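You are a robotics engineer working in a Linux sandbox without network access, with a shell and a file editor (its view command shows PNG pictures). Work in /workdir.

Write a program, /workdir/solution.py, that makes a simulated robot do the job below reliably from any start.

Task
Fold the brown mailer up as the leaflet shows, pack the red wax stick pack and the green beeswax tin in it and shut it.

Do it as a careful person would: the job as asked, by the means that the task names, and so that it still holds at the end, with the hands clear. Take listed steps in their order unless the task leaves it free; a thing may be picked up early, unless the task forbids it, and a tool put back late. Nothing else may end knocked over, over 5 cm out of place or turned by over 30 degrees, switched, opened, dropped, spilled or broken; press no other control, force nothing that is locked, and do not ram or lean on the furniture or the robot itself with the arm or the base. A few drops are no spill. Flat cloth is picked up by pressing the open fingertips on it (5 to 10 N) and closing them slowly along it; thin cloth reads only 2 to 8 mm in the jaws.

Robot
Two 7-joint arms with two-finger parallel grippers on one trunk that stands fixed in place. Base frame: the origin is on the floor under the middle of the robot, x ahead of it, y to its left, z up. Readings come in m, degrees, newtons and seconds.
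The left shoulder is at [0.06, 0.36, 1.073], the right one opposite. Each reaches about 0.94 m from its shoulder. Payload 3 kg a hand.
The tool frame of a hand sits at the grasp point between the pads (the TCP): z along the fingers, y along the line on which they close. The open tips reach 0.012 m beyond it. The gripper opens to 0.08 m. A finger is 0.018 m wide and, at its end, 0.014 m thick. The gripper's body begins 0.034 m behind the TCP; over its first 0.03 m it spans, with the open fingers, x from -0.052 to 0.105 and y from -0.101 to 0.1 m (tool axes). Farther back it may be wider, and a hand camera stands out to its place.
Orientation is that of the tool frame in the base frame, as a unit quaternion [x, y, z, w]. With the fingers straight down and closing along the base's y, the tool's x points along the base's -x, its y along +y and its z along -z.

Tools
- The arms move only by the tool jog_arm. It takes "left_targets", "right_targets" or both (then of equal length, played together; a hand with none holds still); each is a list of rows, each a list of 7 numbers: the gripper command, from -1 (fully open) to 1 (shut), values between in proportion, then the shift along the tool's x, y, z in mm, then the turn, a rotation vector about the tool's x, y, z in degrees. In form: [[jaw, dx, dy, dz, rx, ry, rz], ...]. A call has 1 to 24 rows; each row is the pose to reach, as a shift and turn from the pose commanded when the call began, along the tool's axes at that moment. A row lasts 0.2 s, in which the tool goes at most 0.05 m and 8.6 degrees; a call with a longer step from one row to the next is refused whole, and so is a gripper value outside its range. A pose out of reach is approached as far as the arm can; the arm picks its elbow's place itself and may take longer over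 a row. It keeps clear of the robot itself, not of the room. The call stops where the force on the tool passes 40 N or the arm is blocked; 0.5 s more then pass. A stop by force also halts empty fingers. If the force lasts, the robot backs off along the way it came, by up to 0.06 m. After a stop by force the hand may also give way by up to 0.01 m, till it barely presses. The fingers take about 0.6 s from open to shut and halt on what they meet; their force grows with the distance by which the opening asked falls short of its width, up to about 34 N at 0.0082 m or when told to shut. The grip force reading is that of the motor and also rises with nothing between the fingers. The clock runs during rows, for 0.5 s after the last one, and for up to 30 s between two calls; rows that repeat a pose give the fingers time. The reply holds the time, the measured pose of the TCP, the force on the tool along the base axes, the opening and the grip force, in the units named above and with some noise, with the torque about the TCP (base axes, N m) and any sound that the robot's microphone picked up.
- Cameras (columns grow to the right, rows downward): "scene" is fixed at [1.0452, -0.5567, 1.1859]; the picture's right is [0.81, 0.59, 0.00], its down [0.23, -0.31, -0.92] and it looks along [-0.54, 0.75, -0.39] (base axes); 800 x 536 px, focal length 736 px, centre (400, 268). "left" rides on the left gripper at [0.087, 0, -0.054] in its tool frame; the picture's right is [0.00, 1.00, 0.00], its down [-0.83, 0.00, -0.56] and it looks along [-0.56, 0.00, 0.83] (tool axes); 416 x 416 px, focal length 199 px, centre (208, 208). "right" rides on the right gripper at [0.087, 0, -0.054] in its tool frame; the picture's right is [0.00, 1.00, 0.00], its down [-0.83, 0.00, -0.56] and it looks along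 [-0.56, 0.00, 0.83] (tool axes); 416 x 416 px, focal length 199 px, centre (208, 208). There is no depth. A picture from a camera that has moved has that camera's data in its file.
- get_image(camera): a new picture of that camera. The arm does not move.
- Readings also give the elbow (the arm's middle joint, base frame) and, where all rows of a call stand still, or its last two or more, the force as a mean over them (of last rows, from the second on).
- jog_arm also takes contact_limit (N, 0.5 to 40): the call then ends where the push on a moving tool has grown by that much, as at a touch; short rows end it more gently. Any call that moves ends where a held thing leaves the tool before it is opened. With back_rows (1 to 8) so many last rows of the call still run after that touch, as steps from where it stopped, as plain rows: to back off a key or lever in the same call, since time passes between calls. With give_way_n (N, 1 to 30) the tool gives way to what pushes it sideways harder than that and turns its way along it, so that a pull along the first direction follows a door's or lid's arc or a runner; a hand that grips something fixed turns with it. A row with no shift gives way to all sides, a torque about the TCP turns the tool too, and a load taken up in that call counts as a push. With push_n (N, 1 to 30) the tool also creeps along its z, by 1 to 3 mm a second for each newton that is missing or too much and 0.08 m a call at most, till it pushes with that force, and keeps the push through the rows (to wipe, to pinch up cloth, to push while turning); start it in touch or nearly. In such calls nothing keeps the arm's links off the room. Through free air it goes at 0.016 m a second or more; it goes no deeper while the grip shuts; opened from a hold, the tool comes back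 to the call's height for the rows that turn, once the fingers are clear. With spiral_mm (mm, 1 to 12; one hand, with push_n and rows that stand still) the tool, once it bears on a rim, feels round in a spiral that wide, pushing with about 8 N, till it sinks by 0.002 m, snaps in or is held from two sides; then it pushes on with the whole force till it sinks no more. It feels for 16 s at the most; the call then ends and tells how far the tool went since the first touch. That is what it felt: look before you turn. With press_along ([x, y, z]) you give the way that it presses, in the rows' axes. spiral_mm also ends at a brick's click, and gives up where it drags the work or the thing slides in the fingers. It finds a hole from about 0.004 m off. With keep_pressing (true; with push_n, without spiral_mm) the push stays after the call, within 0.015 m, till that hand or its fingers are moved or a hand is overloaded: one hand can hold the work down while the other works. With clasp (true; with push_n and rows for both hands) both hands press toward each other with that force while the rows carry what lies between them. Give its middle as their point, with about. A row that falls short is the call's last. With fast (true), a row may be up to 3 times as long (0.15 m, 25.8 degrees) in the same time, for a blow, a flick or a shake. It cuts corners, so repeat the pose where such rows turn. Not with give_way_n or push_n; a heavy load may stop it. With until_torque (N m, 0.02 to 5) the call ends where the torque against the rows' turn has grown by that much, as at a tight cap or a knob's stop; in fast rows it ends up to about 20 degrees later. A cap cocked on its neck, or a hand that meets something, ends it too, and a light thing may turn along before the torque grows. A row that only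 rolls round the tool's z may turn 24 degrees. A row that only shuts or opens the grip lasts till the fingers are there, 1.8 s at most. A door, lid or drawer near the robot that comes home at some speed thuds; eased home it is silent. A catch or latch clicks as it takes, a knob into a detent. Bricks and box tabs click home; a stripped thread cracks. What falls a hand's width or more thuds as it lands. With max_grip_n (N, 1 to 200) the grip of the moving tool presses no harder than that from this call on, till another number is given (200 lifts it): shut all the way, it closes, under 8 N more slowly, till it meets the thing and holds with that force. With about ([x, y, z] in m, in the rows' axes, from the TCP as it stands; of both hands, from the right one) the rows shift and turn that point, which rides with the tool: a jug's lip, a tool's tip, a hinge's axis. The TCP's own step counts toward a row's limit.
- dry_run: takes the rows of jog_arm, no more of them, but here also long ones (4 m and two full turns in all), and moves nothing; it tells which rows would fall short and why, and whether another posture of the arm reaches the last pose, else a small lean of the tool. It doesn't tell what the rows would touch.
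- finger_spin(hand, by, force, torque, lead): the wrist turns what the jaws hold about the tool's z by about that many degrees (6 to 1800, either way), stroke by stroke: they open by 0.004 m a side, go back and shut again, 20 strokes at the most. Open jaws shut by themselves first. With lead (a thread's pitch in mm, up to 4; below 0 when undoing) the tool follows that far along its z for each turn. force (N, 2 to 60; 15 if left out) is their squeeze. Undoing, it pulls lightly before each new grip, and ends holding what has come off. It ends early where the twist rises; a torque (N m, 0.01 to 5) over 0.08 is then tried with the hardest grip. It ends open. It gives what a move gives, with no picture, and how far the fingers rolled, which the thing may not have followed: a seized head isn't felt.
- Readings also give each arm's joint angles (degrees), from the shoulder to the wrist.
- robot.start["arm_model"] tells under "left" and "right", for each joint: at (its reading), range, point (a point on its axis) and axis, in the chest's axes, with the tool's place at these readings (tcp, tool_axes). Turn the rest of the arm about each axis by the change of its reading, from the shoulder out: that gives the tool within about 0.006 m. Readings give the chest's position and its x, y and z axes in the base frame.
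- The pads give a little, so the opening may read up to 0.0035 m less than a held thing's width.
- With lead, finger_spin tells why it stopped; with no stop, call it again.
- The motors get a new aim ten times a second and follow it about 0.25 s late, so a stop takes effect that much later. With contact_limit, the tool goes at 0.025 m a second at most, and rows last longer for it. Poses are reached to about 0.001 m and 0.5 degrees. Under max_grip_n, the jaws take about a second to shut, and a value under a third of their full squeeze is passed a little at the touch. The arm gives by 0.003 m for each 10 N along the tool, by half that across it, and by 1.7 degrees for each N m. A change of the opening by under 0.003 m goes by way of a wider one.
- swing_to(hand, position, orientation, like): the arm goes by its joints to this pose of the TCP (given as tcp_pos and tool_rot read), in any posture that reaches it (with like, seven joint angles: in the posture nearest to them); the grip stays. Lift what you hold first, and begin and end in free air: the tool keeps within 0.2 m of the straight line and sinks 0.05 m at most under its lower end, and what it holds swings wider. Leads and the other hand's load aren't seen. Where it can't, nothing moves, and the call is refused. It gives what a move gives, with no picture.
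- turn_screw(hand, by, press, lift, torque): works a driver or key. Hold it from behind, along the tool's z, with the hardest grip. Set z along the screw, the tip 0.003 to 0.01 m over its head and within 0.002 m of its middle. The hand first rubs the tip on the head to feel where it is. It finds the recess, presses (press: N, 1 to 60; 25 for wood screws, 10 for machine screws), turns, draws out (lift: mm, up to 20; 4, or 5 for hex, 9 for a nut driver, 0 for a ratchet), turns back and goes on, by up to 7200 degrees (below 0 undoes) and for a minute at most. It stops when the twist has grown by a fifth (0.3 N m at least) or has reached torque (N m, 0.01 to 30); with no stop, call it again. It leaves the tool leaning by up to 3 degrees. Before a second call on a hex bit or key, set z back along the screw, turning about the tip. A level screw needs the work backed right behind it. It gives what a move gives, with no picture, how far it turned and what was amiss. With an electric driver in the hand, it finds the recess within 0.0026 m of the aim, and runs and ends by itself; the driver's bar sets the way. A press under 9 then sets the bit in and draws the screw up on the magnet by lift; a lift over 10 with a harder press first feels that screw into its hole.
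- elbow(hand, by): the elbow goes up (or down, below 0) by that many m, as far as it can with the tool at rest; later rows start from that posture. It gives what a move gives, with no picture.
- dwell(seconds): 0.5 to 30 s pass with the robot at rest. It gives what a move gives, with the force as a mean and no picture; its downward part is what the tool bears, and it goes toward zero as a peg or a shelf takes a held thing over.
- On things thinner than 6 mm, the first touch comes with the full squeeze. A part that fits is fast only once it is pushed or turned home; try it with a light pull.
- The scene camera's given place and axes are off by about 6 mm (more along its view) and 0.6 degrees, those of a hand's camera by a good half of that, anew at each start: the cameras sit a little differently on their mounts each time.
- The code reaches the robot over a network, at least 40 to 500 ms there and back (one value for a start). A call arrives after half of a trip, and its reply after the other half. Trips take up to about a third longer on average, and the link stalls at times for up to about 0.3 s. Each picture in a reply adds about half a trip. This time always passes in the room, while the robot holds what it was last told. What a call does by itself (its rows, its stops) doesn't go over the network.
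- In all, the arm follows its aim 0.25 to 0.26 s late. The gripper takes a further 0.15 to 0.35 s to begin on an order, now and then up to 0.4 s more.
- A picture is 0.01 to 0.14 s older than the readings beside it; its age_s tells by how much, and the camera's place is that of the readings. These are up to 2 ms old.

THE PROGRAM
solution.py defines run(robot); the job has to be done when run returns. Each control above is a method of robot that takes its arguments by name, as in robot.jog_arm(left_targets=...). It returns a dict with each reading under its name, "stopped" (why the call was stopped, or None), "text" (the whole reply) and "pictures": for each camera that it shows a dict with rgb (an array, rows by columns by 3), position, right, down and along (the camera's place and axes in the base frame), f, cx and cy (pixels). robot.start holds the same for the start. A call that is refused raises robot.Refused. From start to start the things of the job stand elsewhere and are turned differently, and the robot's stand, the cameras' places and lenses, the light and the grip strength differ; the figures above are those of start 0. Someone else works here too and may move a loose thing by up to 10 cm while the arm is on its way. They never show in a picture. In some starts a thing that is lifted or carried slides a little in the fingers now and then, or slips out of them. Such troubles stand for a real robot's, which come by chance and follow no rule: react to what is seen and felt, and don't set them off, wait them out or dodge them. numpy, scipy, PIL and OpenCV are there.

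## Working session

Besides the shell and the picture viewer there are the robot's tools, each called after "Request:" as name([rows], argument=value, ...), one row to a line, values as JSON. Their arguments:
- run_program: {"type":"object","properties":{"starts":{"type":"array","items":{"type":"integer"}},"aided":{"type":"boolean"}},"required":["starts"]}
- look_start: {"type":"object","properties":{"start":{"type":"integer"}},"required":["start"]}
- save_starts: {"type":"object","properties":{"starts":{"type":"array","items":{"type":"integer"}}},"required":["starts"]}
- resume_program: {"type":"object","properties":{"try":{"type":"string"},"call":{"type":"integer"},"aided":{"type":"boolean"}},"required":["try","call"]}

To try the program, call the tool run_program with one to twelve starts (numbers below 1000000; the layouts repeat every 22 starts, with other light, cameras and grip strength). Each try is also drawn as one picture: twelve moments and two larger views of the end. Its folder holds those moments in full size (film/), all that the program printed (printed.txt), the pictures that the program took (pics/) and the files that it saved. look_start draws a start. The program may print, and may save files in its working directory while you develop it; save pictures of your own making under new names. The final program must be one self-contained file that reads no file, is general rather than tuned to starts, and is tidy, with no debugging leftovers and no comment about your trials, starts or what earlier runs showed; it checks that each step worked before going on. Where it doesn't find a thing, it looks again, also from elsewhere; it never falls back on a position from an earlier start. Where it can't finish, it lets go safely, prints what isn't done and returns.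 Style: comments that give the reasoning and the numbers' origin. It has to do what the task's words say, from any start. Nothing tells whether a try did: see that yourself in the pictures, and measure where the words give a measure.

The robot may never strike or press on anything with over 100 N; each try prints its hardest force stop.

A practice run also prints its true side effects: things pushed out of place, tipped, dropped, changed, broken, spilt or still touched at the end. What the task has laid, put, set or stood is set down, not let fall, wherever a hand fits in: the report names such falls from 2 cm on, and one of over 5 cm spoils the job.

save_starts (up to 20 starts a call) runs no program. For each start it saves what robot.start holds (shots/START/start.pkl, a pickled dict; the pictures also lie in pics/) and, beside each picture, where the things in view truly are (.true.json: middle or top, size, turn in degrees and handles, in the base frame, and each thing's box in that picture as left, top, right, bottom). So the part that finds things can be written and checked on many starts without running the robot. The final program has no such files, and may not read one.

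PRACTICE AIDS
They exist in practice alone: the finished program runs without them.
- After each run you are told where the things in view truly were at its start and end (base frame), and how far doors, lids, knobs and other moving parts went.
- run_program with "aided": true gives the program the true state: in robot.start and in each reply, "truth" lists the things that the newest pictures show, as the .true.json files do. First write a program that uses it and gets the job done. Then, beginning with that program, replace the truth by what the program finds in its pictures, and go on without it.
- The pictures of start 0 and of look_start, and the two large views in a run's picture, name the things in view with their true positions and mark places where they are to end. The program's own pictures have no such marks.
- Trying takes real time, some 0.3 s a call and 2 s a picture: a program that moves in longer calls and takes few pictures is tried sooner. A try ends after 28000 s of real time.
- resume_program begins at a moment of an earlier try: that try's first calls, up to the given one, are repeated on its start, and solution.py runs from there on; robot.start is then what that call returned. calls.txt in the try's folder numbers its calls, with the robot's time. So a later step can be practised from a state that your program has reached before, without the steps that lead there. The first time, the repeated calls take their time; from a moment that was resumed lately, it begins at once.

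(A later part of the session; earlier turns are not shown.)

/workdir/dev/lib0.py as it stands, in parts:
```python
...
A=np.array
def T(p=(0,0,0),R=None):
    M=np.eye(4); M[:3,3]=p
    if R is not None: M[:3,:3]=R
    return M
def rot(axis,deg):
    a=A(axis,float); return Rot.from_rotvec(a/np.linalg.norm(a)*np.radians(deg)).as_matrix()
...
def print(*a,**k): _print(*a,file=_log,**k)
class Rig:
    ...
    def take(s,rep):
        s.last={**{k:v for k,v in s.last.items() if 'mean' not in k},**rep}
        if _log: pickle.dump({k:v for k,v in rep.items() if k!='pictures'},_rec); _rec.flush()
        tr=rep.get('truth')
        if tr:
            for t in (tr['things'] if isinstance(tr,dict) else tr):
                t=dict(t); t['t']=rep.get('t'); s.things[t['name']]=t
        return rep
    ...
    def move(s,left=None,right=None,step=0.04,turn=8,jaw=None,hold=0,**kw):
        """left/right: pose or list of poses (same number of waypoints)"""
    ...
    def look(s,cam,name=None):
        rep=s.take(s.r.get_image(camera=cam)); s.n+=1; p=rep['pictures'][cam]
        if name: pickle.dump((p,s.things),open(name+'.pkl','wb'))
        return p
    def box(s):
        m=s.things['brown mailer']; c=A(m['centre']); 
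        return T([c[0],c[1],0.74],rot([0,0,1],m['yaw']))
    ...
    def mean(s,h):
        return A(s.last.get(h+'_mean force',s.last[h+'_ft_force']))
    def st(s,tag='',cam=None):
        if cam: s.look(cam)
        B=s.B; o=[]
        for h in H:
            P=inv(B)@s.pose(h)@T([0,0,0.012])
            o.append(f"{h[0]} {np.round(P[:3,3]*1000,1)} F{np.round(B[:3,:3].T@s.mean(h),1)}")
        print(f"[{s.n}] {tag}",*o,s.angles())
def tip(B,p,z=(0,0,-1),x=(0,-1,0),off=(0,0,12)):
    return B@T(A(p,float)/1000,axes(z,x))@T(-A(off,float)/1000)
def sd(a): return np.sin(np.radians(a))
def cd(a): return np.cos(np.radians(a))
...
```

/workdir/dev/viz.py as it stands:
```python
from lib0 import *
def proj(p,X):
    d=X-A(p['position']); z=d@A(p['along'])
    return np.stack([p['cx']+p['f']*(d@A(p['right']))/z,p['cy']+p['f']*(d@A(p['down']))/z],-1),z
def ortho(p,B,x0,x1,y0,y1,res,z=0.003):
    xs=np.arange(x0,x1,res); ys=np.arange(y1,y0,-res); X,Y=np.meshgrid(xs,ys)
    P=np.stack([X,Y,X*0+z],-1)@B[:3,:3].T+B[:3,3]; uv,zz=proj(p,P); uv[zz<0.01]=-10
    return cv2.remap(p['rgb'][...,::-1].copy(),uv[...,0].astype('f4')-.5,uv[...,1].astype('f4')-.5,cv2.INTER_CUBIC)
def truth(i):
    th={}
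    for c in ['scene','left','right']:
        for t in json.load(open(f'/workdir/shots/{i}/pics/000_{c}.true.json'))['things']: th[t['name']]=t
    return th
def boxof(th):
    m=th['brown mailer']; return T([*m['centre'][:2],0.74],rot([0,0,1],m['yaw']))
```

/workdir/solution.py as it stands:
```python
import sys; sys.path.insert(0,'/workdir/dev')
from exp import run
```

```bash
cd /workdir/dev; python3 - <<'E'
from viz import *
ims=[]
for i in [0,1,2,9,11,15,17,18,20,21,4,19]:
    s=pickle.load(open(f'../shots/{i}/start.pkl','rb'))
    B=T([0,0,0.74],rot([0,0,1],-90))
    o=[ortho(s['pictures'][c],B,-.6,.55,0.05,1.1,0.0028,0) for c in ('scene','left','right')]
    im=o[0].copy()
    for k in (1,2):
        m=im.sum(2)==0; im[m]=o[k][m]
    for x in np.arange(.2,1.1,.2): cv2.line(im,(0,int((1.1-x)/.0028)),(500,int((1.1-x)/.0028)),(255,255,0),1)
    for y in np.arange(-.4,.5,.2): cv2.line(im,(int((y+.6)/.0028),0),(int((y+.6)/.0028),500),(255,255,0) if abs(y)>.01 else (0,0,255),1)
    cv2.putText(im,str(i),(5,25),0,.8,(0,0,255),2); ims.append(im)
cv2.imwrite('/tmp/a.png',np.vstack([np.hstack(ims[r*4:r*4+4]) for r in range(3)]))
E
python3 -c "import mujoco" ; which gcc cc g++ clang
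```

```text
which: no gcc in (/usr/local/sbin:/usr/local/bin:/usr/sbin:/usr/bin:/sbin:/bin)
which: no cc in (/usr/local/sbin:/usr/local/bin:/usr/sbin:/usr/bin:/sbin:/bin)
which: no g++ in (/usr/local/sbin:/usr/local/bin:/usr/sbin:/usr/bin:/sbin:/bin)
which: no clang in (/usr/local/sbin:/usr/local/bin:/usr/sbin:/usr/bin:/sbin:/bin)
```

View /tmp/a.png

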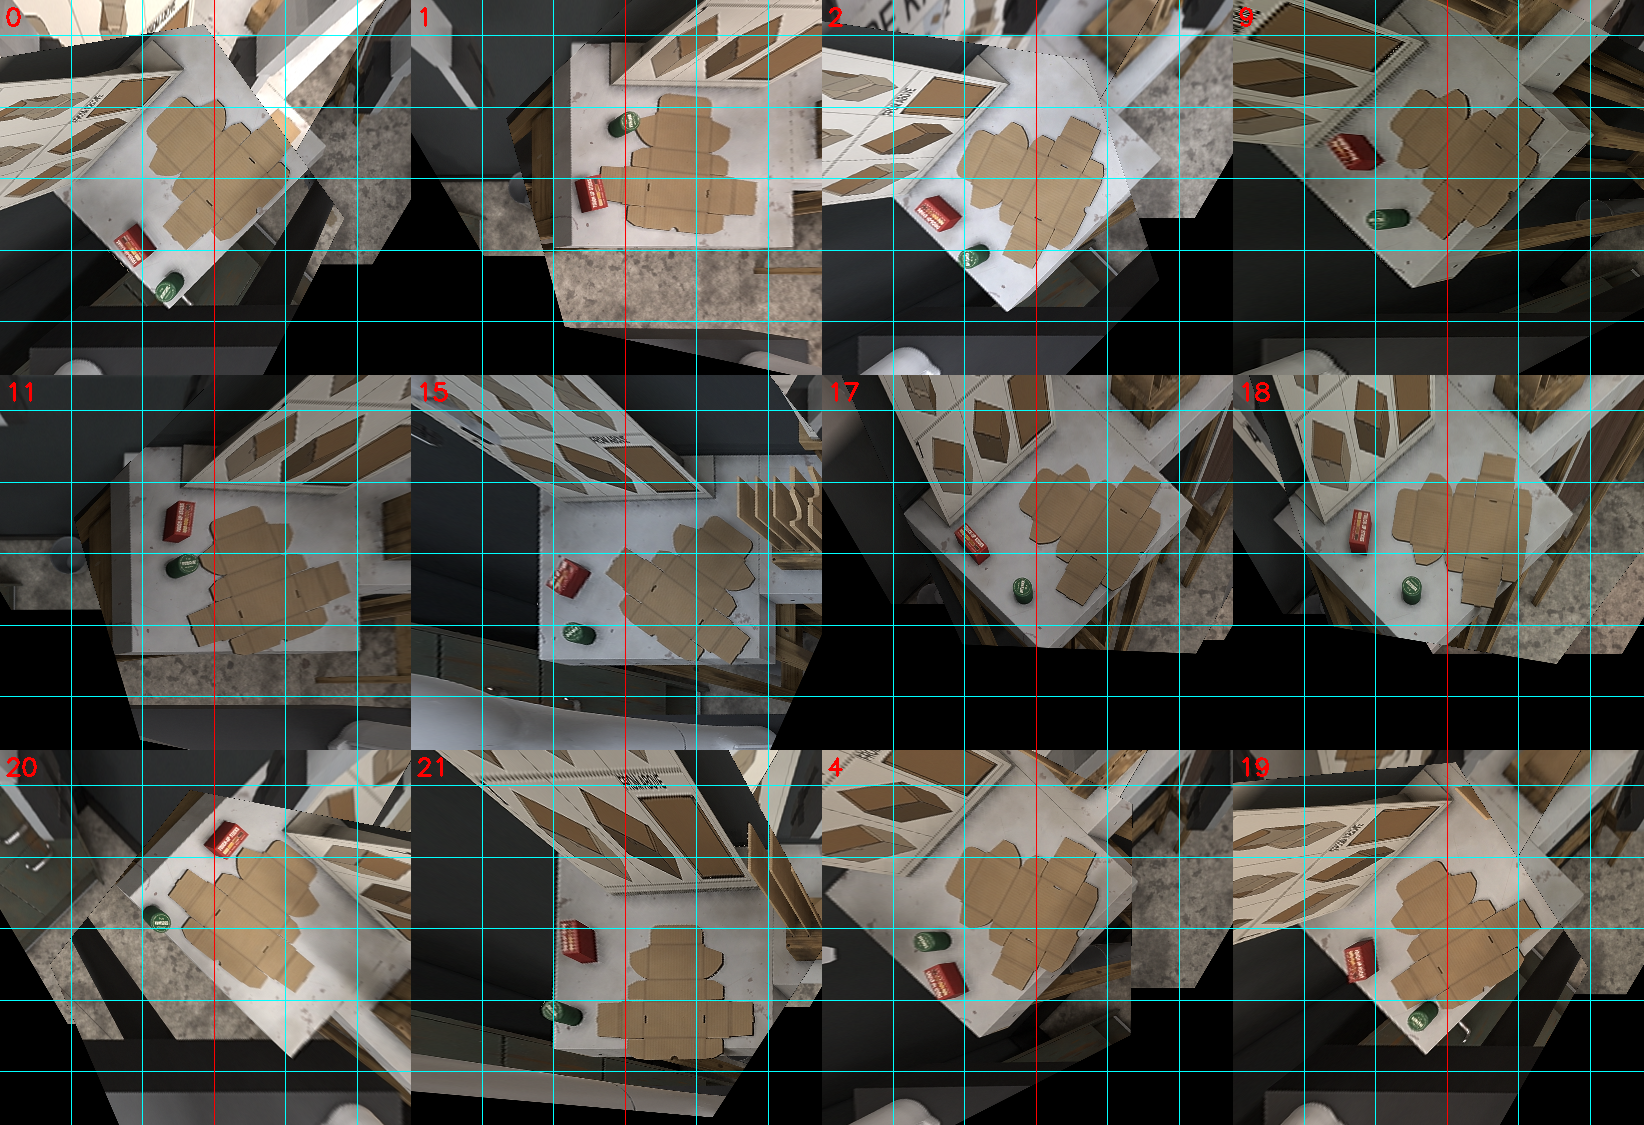

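```bash
cd /workdir/dev; python3 - <<'E'
from viz import *
import collections
acc=collections.defaultdict(list)
for i in range(22):
    th=truth(i); c=A(th['brown mailer']['centre']); 
    # refine yaw from far parts
    B=boxof(th); R=B[:3,:3].T
    for n,t in th.items():
        if 'moves' in t:
            k=n.replace('brown mailer ','').replace('left ','').replace('right ','')
            acc[k].append(np.abs(np.r_[(R@(A(t['pivot'])-c))[:2],(R@(A(t['centre'])-c))[:2]])*1000)
for k,v in acc.items(): print(k,len(v),np.mean(v,0).round(1))
E
```

```text
front wall 18 [ 0.4 51.5  0.4 81.6]
inner wall 33 [156.1   0.6 185.8   0.8]
front ear 32 [ 84.9  82.8 107.4  80.6]
wall top 31 [149.4   0.6 153.    0.6]
back ear 32 [ 84.9  82.7 107.6  80.6]
outer wall 32 [ 88.3   0.4 119.    0.5]
lid wing 30 [ 76.9 160.9  99.1 162.6]
back wall 17 [ 0.4 51.6  0.5 82.2]
tuck flap 9 [  0.8 212.    0.8 239. ]
lid 10 [  0.5 112.4   0.6 162.3]
```

```bash
cd /workdir; ls; cat dev/lib0.py; cat dev/exp.py; cat dev/viz.py; ls runs
```

```text
__pycache__
dev
pics
runs
shots
solution.py
start0
import numpy as np, time, json, pickle, os
from scipy.spatial.transform import Rotation as Rot
import cv2
np.set_printoptions(precision=3, suppress=True, linewidth=160)
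A=np.array
def T(p=(0,0,0),R=None):
    M=np.eye(4); M[:3,3]=p
    if R is not None: M[:3,:3]=R
    return M
def rot(axis,deg):
    a=A(axis,float); return Rot.from_rotvec(a/np.linalg.norm(a)*np.radians(deg)).as_matrix()
def axes(z,x):
    z=A(z,float); z/=np.linalg.norm(z); x=A(x,float); x=x-z*(x@z); x/=np.linalg.norm(x)
    return np.column_stack([x,np.cross(z,x),z])
def inv(M):
    return T(-M[:3,:3].T@M[:3,3],M[:3,:3].T)
def lerp(a,b,s):
    return T(a[:3,3]*(1-s)+b[:3,3]*s,a[:3,:3]@Rot.from_rotvec(s*Rot.from_matrix(a[:3,:3].T@b[:3,:3]).as_rotvec()).as_matrix())
def gap(a,b):
    return np.linalg.norm(a[:3,3]-b[:3,3]),np.degrees(Rot.from_matrix(a[:3,:3].T@b[:3,:3]).magnitude())
H=('left','right')
_log=open('log.txt','w',buffering=1) if 'runs' in os.getcwd() else None
_rec=open('rec.pkl','wb') if _log else None
_print=print
def print(*a,**k): _print(*a,file=_log,**k)
class Rig:
    def __init__(s,robot):
        s.r=robot; s.last=robot.start; s.things={}; s.pics={}; s.n=0
        s.take(robot.start)
        s.cmd={h:s.pose(h) for h in H}
        s.jaw={h:float(np.clip(1-s.last[h+'_gripper_width']/0.04,-1,1)) for h in H}
        for h in H:
            if s.jaw[h]>0.95: s.jaw[h]=1
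    def take(s,rep):
        s.last={**{k:v for k,v in s.last.items() if 'mean' not in k},**rep}
        if _log: pickle.dump({k:v for k,v in rep.items() if k!='pictures'},_rec); _rec.flush()
        tr=rep.get('truth')
        if tr:
            for t in (tr['things'] if isinstance(tr,dict) else tr):
                t=dict(t); t['t']=rep.get('t'); s.things[t['name']]=t
        return rep
    def pose(s,h):
        return T(s.last[h+'_tcp_pos'],Rot.from_quat(s.last[h+'_tool_rot']).as_matrix())
    def force(s,h): return A(s.last[h+'_ft_force'])
    def move(s,left=None,right=None,step=0.04,turn=8,jaw=None,hold=0,**kw):
        """left/right: pose or list of poses (same number of waypoints)"""
        W={h:([w] if isinstance(w,np.ndarray) else list(w)) for h,w in zip(H,(left,right)) if w is not None}
        if jaw is not None:
            for h in W: s.jaw[h]=jaw[h] if isinstance(jaw,dict) else jaw
        rows={h:[] for h in W}; cur={h:s.cmd[h] for h in W}
        N=max(len(w) for w in W.values())
        for i in range(N):
            tg={h:W[h][min(i,len(W[h])-1)] for h in W}
            n=max(1,*[int(np.ceil(max(gap(cur[h],tg[h])[0]/step,gap(cur[h],tg[h])[1]/turn)-1e-6)) for h in W])
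            for h in W:
                rows[h]+=[lerp(cur[h],tg[h],(k+1)/n) for k in range(n)]; cur[h]=tg[h]
        for h in W: rows[h]+=[rows[h][-1]]*hold
        n=len(rows[h]); i=0
        while i<n:
            args={}; k=min(20,n-i) if n-i>24 else n-i
            for h in W:
                out=[]
                for M in rows[h][i:i+k]:
                    D=inv(s.cmd[h])@M
                    out.append([float(s.jaw[h]),*map(float,D[:3,3]*1000),*map(float,np.degrees(Rot.from_matrix(D[:3,:3]).as_rotvec()))])
                args[h+'_targets']=out
            rep=s.take(s.r.jog_arm(**args,**kw)); s.n+=1
            for h in W: s.cmd[h]=rows[h][i+k-1]
            note=[l for l in rep['text'].split('\n') if not l.startswith(('t:','left_','right_','left j','right j','chest','stops so','stopped in')) and l.strip()]
            if note: print('  note:',' / '.join(note)[:300])
            if rep['stopped'] or 'push_n' in kw:
                if rep['stopped']: print('  stopped:',rep['stopped'][:90])
                for h in (H if rep['stopped'] and 'passed its limit' in rep['stopped'] else W): s.cmd[h]=s.pose(h)
                return rep
            for h in W:
                d,a=gap(s.cmd[h],s.pose(h))
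                if d>0.008 or a>4:
                    print('  short',h,round(d*1000,1),round(a,1)); s.cmd[h]=s.pose(h)
            i+=k
        return rep
    def look(s,cam,name=None):
        rep=s.take(s.r.get_image(camera=cam)); s.n+=1; p=rep['pictures'][cam]
        if name: pickle.dump((p,s.things),open(name+'.pkl','wb'))
        return p
    def box(s):
        m=s.things['brown mailer']; c=A(m['centre']); 
        return T([c[0],c[1],0.74],rot([0,0,1],m['yaw']))
    def angles(s):
        ab=lambda n:''.join(w[0] for w in n.split()[2:]).upper() if len(n.split())>3 else n.split()[2]
        m=s.things['brown mailer']
        return ' '.join(f"{ab(n)}={t['now']:.0f}{'' if t['t']==s.last['t'] else '?'}" for n,t in sorted(s.things.items()) if 'now' in t and abs(t['now'])>0.4)+f" | {np.round((inv(s.B)@A([*m['centre'],1]))[:3]*1000)} {m['yaw']} t{m['tilt']}"

    def mean(s,h):
        return A(s.last.get(h+'_mean force',s.last[h+'_ft_force']))
    def st(s,tag='',cam=None):
        if cam: s.look(cam)
        B=s.B; o=[]
        for h in H:
            P=inv(B)@s.pose(h)@T([0,0,0.012])
            o.append(f"{h[0]} {np.round(P[:3,3]*1000,1)} F{np.round(B[:3,:3].T@s.mean(h),1)}")
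        print(f"[{s.n}] {tag}",*o,s.angles())
def tip(B,p,z=(0,0,-1),x=(0,-1,0),off=(0,0,12)):
    return B@T(A(p,float)/1000,axes(z,x))@T(-A(off,float)/1000)
def sd(a): return np.sin(np.radians(a))
def cd(a): return np.cos(np.radians(a))
def sync(g,*hs):
    for h in hs or H: g.cmd[h]=g.pose(h)
from lib0 import *
def run(robot):
    g=Rig(robot); g.look('scene'); B=g.B=g.box(); g.st('start')
    zl=(0,-sd(15),-cd(15)); xl=(0,1,0)
    def at(r,a,lean):
        # inner tip corner on the wall's outer face
        return tip(B,(35,-51.5-r*cd(a)-1.5*sd(a),1.5+r*sd(a)-1.5*cd(a)),(0,sd(lean),-cd(lean)),off=(-9,0,12))
    g.move(left=[tip(B,(0,0,20),zl,xl),tip(B,(0,40,12),zl,xl)],right=tip(B,(35,-126,8),(0,sd(15),-cd(15))))
    g.move(left=tip(B,(0,40,4.5),zl,xl),step=0.001,hold=2)
    g.move(left=g.cmd['left'],hold=6,push_n=22,keep_pressing=True); g.st('press','scene')
    g.move(right=[tip(B,(35,-116,8),(0,sd(15),-cd(15))),at(56,30,15),at(56,45,25),at(54,60,30)],step=0.006); g.st('60')
    g.move(right=[at(52,75,30),at(50,90,30)],step=0.006,hold=4); g.st('90')
    g.move(right=[at(50,75,30),at(50,60,30),at(50,45,25)],step=0.006,hold=1); g.st('rel')
    g.move(left=[tip(B,(0,40,20),zl,xl),tip(B,(0,100,12),zl,xl)])
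    g.move(left=tip(B,(0,100,4.5),zl,xl),step=0.001,hold=2)
    g.move(left=g.cmd['left'],hold=6,push_n=15,keep_pressing=True); g.st('press','scene')
    for top in (105,120,135,150,165):
        g.move(right=[at(50,a,30) for a in range(60,top+1,15)],step=0.006,hold=4); g.st(f'{top}')
        g.move(right=[at(50,a,30) for a in range(top,top-61,-15)],step=0.006,hold=1); g.st('rel')
    g.take(robot.dwell(seconds=30)); g.st('dwell','scene')
from lib0 import *
def proj(p,X):
    d=X-A(p['position']); z=d@A(p['along'])
    return np.stack([p['cx']+p['f']*(d@A(p['right']))/z,p['cy']+p['f']*(d@A(p['down']))/z],-1),z
def ortho(p,B,x0,x1,y0,y1,res,z=0.003):
    xs=np.arange(x0,x1,res); ys=np.arange(y1,y0,-res); X,Y=np.meshgrid(xs,ys)
    P=np.stack([X,Y,X*0+z],-1)@B[:3,:3].T+B[:3,3]; uv,zz=proj(p,P); uv[zz<0.01]=-10
    return cv2.remap(p['rgb'][...,::-1].copy(),uv[...,0].astype('f4')-.5,uv[...,1].astype('f4')-.5,cv2.INTER_CUBIC)
def truth(i):
    th={}
    for c in ['scene','left','right']:
        for t in json.load(open(f'/workdir/shots/{i}/pics/000_{c}.true.json'))['things']: th[t['name']]=t
    return th
def boxof(th):
    m=th['brown mailer']; return T([*m['centre'][:2],0.74],rot([0,0,1],m['yaw']))
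003_start1
004_start1
005_start1
006_start1
007_start1
008_start1
009_start2
010_start2
011_start2
012_start2
```

View /workdir/start0/pics/000_scene.png

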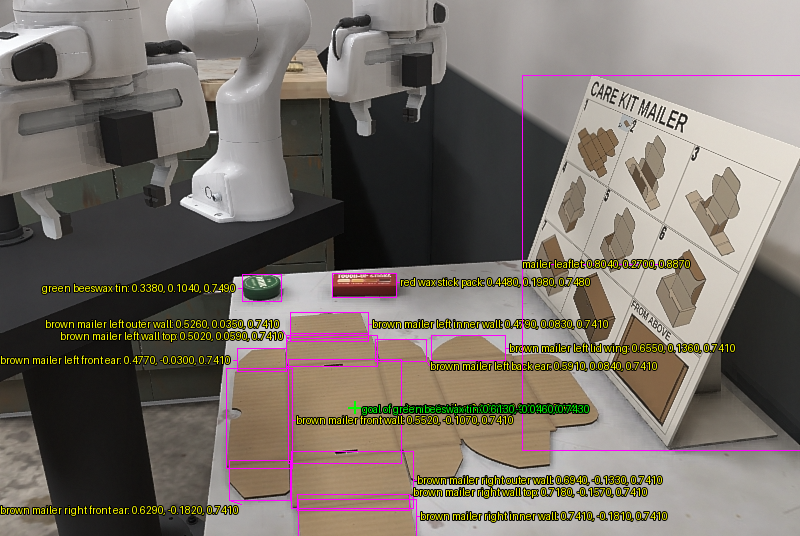

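```bash
cd /workdir; cat runs/012_start2/log.txt | cut -c1-260; ls runs/012_start2 runs/012_start2/film; python3 -c "
import json
for t in json.load(open('shots/16/pics/000_scene.true.json'))['things']: print(t)
" | cut -c1-420
```

```text
[1] start l [ 0.6 -4.7  5.6] F[ 0.3  0.4 -0.3] r [  33.2 -131.8   24.6] F[ 0.1 -1.2 -0.8]  | [0. 0. 1.] -25.0 t0
[5] press l [ 0.9 39.7  5. ] F[-6.6  4.3 22.4] r [  35.1 -125.6    8.8] F[-0.8 -0.2  0.2]  | [ 1. -0.  1.] -25.0 t0
[6] 60 l [ 1.1 39.6  5. ] F[-6.6  2.6 21.9] r [ 35.3 -87.7  43. ] F[-0.4  0.4  0.7]  | [ 1. -0.  1.] -25.0 t0
[7] 90 l [ 1.3 39.6  5. ] F[-6.5  3.4 21.9] r [ 34.8 -60.8  47.4] F[ 0.2 -0.  -0.1]  | [ 1. -0.  1.] -25.0 t0
[8] rel l [ 1.3 39.5  5. ] F[-5.6  2.8 21.1] r [ 34.9 -96.4  32.6] F[-0.3  0.7 -0.1]  | [ 1. -0.  1.] -25.0 t0
[12] press l [ 1.1 97.6  5. ] F[-5.7 -4.2 17.9] r [ 34.9 -96.6  32.5] F[-0.9  0.1 -0.9]  | [ 5. 13.  2.] -24.0 t0
[13] 105 l [ 1.1 97.8  5.4] F[-3.5 -4.8 17.7] r [ 34.9 -47.8  46.5] F[0.1 0.  0.1]  | [ 5. 13.  2.] -24.0 t0
[14] rel l [ 1.1 97.8  5.4] F[-3.7 -4.1 18.6] r [ 35.2 -95.4  31.3] F[-0.2  1.2  0.4]  | [ 5. 13.  2.] -24.0 t0
[15] 120 l [ 1.1 97.9  5.4] F[-3.  -4.8 17.6] r [ 35.  -35.9  41.5] F[0.  0.1 0.1]  | [ 5. 13.  2.] -24.0 t0
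[16] rel l [ 1.1 97.9  5.4] F[-2.6 -4.9 17.9] r [ 35.4 -85.9  39.9] F[-0.1 -0.  -0.6]  | [ 5. 13.  2.] -24.0 t0
[17] 135 l [ 1.2 98.   5.4] F[-3.  -4.4 17.4] r [ 34.7 -25.3  33.5] F[-0.3 -0.1 -0.1]  | [ 5. 13.  1.] -24.0 t0
[18] rel l [ 1.2 98.   5.4] F[-3.4 -4.9 16.6] r [ 35.  -73.6  44.9] F[-0.2 -0.2  0.2]  | [ 5. 13.  1.] -24.0 t0
[20] 150 l [ 1.2 98.1  5.4] F[-2.8 -4.1 17.3] r [ 34.3 -17.4  23.3] F[0.2 0.  0.2]  | [ 5. 13.  1.] -24.0 t0
[21] rel l [ 1.2 98.1  5.4] F[-2.8 -4.9 17.5] r [ 34.7 -61.1  47.4] F[ 0.1 -0.2  0.8]  | [ 5. 13.  1.] -24.0 t0
[23] 165 l [ 1.3 98.2  5.4] F[-2.8 -4.5 17.3] r [ 35.1 -11.5  11.2] F[ 0.1 -0.1 -0.1]  | [ 5. 13.  1.] -24.0 t0
[24] rel l [ 1.3 98.2  5.4] F[-3.2 -5.  16.4] r [ 34.8 -47.9  45.7] F[ 0.2  0.6 -0.3]  | [ 5. 13.  1.] -24.0 t0
[25] dwell l [ 1.4 98.4  5.2] F[-2.9 -3.2 17.5] r [ 34.7 -47.9  45.7] F[-0.3 -0.5 -0.6]  | [ 5. 15.  1.] -24.0 t0
runs/012_start2:
calls.txt
film
film.png
log.txt
pics
printed.txt
rec.pkl
solution.py

runs/012_start2/film:
00_0s.png
01_12s.png
02_25s.png
03_36s.png
04_42s.png
05_48s.png
06_56s.png
07_71s.png
08_86s.png
09_94s.png
10_130s.png
11_131s.png
{'name': 'brown mailer', 'centre': [0.532, -0.045, 0.741], 'size': [0.176, 0.103, 0.003], 'yaw': -43.0, 'tilt': 0, 'foot_top_z': [0.74, 0.743], 'box': [301, 368, 443, 474]}
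{'name': 'red wax stick pack', 'centre': [0.471, 0.191, 0.748], 'size': [0.09, 0.044, 0.017], 'yaw': 27.0, 'tilt': 0, 'foot_top_z': [0.74, 0.757], 'box': [383, 303, 451, 328]}
{'name': 'brown mailer inside', 'top': [0.534, -0.042, 0.743], 'size': [0.132, 0.076], 'yaw': -43.0}
{'name': 'green beeswax tin', 'centre': [0.334, 0.148, 0.749], 'size': [0.054, 0.054, 0.018], 'yaw': -48.0, 'tilt': 0, 'foot_top_z': [0.74, 0.758], 'box': [296, 294, 335, 320]}
{'name': 'brown mailer right front ear', 'centre': [0.556, -0.177, 0.741], 'handles': [[0.571, -0.186, 0.741]], 'moves': 'turns', 'axis': [-0.68, -0.74, 0.0], 'pivot': [0.538, -0.164, 0.741], 'now': -0.0, 'shut_open': [90.0, 0.0], 'box': [279, 471, 350, 515]}
{'name': 'brown mailer front wall', 'centre': [0.476, -0.105, 0.741], 'moves': 'turns', 'axis': [-0.74, 0.68, 0.0], 'pivot': [0.497, -0.083, 0.741], 'now': 0.0, 'shut_open': [90.0, 0.0], 'box': [250, 384, 341, 486]}
{'name': 'brown mailer right outer wall', 'centre': [0.619, -0.126, 0.741], 'moves': 'turns', 'axis': [-0.68, -0.74, 0.0], 'pivot': [0.597, -0.105, 0.741], 'now': -0.0, 'shut_open': [90.0, 0.0], 'box': [342, 451, 471, 516]}
{'name': 'brown mailer right wall top', 'centre': [0.644, -0.149, 0.741], 'moves': 'turns', 'axis': [-0.68, -0.74, 0.0], 'pivot': [0.642, -0.146, 0.741], 'now': -0.0, 'shut_open': [90.0, 0.0], 'box': [363, 489, 469, 518]}
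{'name': 'brown mailer right inner wall', 'centre': [0.668, -0.171, 0.741], 'handles': [[0.685, -0.186, 0.741]], 'moves': 'turns', 'axis': [-0.68, -0.74, 0.0], 'pivot': [0.647, -0.151, 0.741], 'now': -0.0, 'shut_open': [90.0, 0.0], 'box': [365, 494, 494, 536]}
{'name': 'brown mailer left lid wing', 'centre': [0.569, 0.142, 0.741], 'handles': [[0.559, 0.164, 0.741]], 'moves': 'turns', 'axis': [0.68, 0.74, 0.0], 'pivot': [0.584, 0.125, 0.741], 'now': 0.0, 'shut_open': [90.0, 0.0], 'box': [438, 336, 507, 363]}
{'name': 'brown mailer left back ear', 'centre': [0.507, 0.087, 0.741], 'handles': [[0.492, 0.096, 0.741]], 'moves': 'turns', 'axis': [0.68, 0.74, 0.0], 'pivot': [0.525, 0.073, 0.741], 'now': 0.0, 'shut_open': [90.0, 0.0], 'box': [379, 346, 433, 369]}
{'name': 'brown mailer right back ear', 'centre': [0.665, -0.059, 0.741], 'handles': [[0.675, -0.073, 0.741]], 'moves': 'turns', 'axis': [-0.68, -0.74, 0.0], 'pivot': [0.65, -0.042, 0.741], 'now': 0.0, 'shut_open': [90.0, 0.0], 'box': [445, 437, 504, 478]}
{'name': 'mailer leaflet', 'centre': [0.778, 0.236, 0.887], 'size': [0.42, 0.121, 0.295], 'yaw': -47.0, 'tilt': 0, 'foot_top_z': [0.74, 1.035], 'box': [538, 91, 800, 465]}
{'name': 'brown mailer left inner wall', 'centre': [0.395, 0.081, 0.741], 'handles': [[0.378, 0.096, 0.741]], 'moves': 'turns', 'axis': [0.68, 0.74, 0.0], 'pivot': [0.417, 0.06, 0.741], 'now': -0.0, 'shut_open': [90.0, 0.0], 'box': [286, 325, 368, 356]}
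{'name': 'brown mailer left front ear', 'centre': [0.398, -0.032, 0.741], 'handles': [[0.388, -0.017, 0.741]], 'moves': 'turns', 'axis': [0.68, 0.74, 0.0], 'pivot': [0.413, -0.049, 0.741], 'now': -0.0, 'shut_open': [90.0, 0.0], 'box': [250, 366, 300, 393]}
{'name': 'brown mailer back wall', 'centre': [0.587, 0.015, 0.741], 'moves': 'turns', 'axis': [0.74, -0.68, 0.0], 'pivot': [0.567, -0.007, 0.741], 'now': -0.0, 'shut_open': [90.0, 0.0], 'box': [388, 361, 498, 450]}
```

```bash
cd /workdir; python3 -c "
import pickle
s=pickle.load(open('shots/16/start.pkl','rb'))
print(s.keys())
import pprint
pprint.pprint(s['arm_model'],width=200)
"; ls pics dev
```

```text
dict_keys(['stopped', 'text', 't', 'left_tcp_pos', 'left_tool_rot', 'left_ft_force', 'left_moment', 'left_gripper_width', 'left_finger_force', 'left_joint angles', 'left_elbow', 'right_tcp_pos', 'right_tool_rot', 'right_ft_force', 'right_moment', 'right_gripper_width', 'right_finger_force', 'right_joint angles', 'right_elbow', 'chest position', 'chest axes', 'pictures', 'arm_model'])
{'left': {'at': [8.61, -17.5, 7.51, 140.16, 2.68, 57.23, 14.32],
          'axis': [[0.0, 0.0, -1.0], [0.1496, 0.9887, 0.0], [0.2972, -0.045, -0.9537], [0.2717, 0.9616, 0.0393], [-0.8147, 0.208, 0.5413], [0.2474, 0.9689, 0.0], [0.0, 0.0, 1.0]],
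          'point': [[0.06, 0.36, 0.0], [0.06, 0.36, 0.0], [-0.0339, 0.3742, 0.3014], [0.0416, 0.3519, 0.326], [0.3967, 0.2572, 0.1874], [0.3967, 0.2572, 0.1874], [0.482, 0.2354, 0.0804]],
          'range': [[-164.0, 164.0], [-99.0, 99.0], [-164.0, 164.0], [6.0, 174.0], [-164.0, 164.0], [-33.0, 179.0], [-209.0, 119.0]],
          'slides': [False, False, False, False, False, False, False],
          'tcp': [0.4819, 0.2354, -0.0196],
          'tool_axes': [[-1.0, 0.0, 0.0], [0.0, 1.0, 0.0], [0.0, 0.0, -1.0]]},
 'right': {'at': [15.72, -5.7, 5.33, 129.6, 0.64, 56.08, 20.67],
           'axis': [[0.0, 0.0, 1.0], [-0.2709, 0.9626, 0.0], [-0.0956, -0.0269, 0.9951], [-0.3588, 0.9334, -0.0092], [0.7763, 0.2929, -0.5581], [-0.353, 0.9356, 0.0], [0.0, 0.0, -1.0]],
           'point': [[0.06, -0.36, 0.0], [0.06, -0.36, 0.0], [0.0298, -0.3685, 0.3144], [0.1064, -0.339, 0.3226], [0.4473, -0.2094, 0.1767], [0.4473, -0.2094, 0.1767], [0.5296, -0.1783, 0.0697]],
           'range': [[-164.0, 164.0], [-99.0, 99.0], [-164.0, 164.0], [6.0, 174.0], [-164.0, 164.0], [-33.0, 179.0], [-209.0, 119.0]],
           'slides': [False, False, False, False, False, False, False],
           'tcp': [0.5296, -0.1783, -0.0303],
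           'tool_axes': [[-1.0, 0.0, 0.0], [0.0, 1.0, 0.0], [0.0, 0.0, -1.0]]}}
dev:
L
__pycache__
e1.py
exp.py
lib0.py
mk.sh
viz.py

pics:
```

```bash
cd /workdir; cat > dev/exp.py <<'E'
from lib0 import *
def side(B,s,x,y,z,lean=0):
    # inner tip edge of shut fingers at (s*x,y,z); camera outward
    return tip(B,(s*x,y,z),(-s*sd(lean),0,-cd(lean)),(s,0,0),off=(-9,0,12))
def both(g,pts,**kw):
    return g.move(left=[side(g.B,-1,*p) for p in pts],right=[side(g.B,1,*p) for p in pts],**kw)
def usq(g,y,h,L,top=120,d=3):
    both(g,[(h+L+8,y,70),(h+L+8,y,8)],jaw=1)
    both(g,[(h+L+6,y,1.2)],step=0.002,hold=1); g.st('down')
    both(g,[(h+L-d,y,1.0)],step=0.002,hold=2); g.st('sq')
    both(g,[(h+L*cd(a)-d,y,1+L*sd(a)) for a in (10,20,30,40)],step=0.005,hold=2); g.st('40')
    z=30
    both(g,[(h+L*cd(60),y,z+2,5),(h+1.5,y,z+2,15),(h+(z-1.5)*cd(top)/sd(top)+1.5/sd(top),y,z,15)],step=0.007,hold=2); g.st('top')
    both(g,[(h+20,y,z,10),(h+30,y,70,0)],step=0.02); g.st('rel','scene')
    g.B=g.box()
def run(robot):
    g=Rig(robot); g.look('scene'); B=g.B=g.box(); g.st('start')
    both(g,[(150,80,150)],jaw=1)
    usq(g,168,77,51)
    usq(g,75,85,47)
    usq(g,-75,85,47)
    B=g.B
    g.move(left=side(B,-1,150,100,150),right=[tip(B,(85,80,90),x=(0,-1,0))],jaw={'left':1,'right':0.2})
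    g.move(right=[tip(B,(85,80,15),x=(0,-1,0))],step=0.02)
    g.move(right=g.cmd['right'],jaw=1,hold=4); g.st('pinch','scene'); print(g.last['right_gripper_width'],g.last['right_finger_force'])
    g.move(right=[tip(B,(85,80,95),x=(0,-1,0))],step=0.015,hold=2); g.st('lift','scene')
    g.move(left=[side(B,-1,40,185,150,15),side(B,-1,40,185,90,15)]); g.st('over')
    for z in (70,50,30,15):
        g.move(left=side(B,-1,40,185-(90-z)*0.3,z,15),step=0.005,hold=2); g.st(f'z{z}','scene'); print(g.last['right_moment'])
    g.move(left=side(B,-1,40,185,150,15),hold=2); g.st('rel','scene')
E
```

```text
(no output)
```

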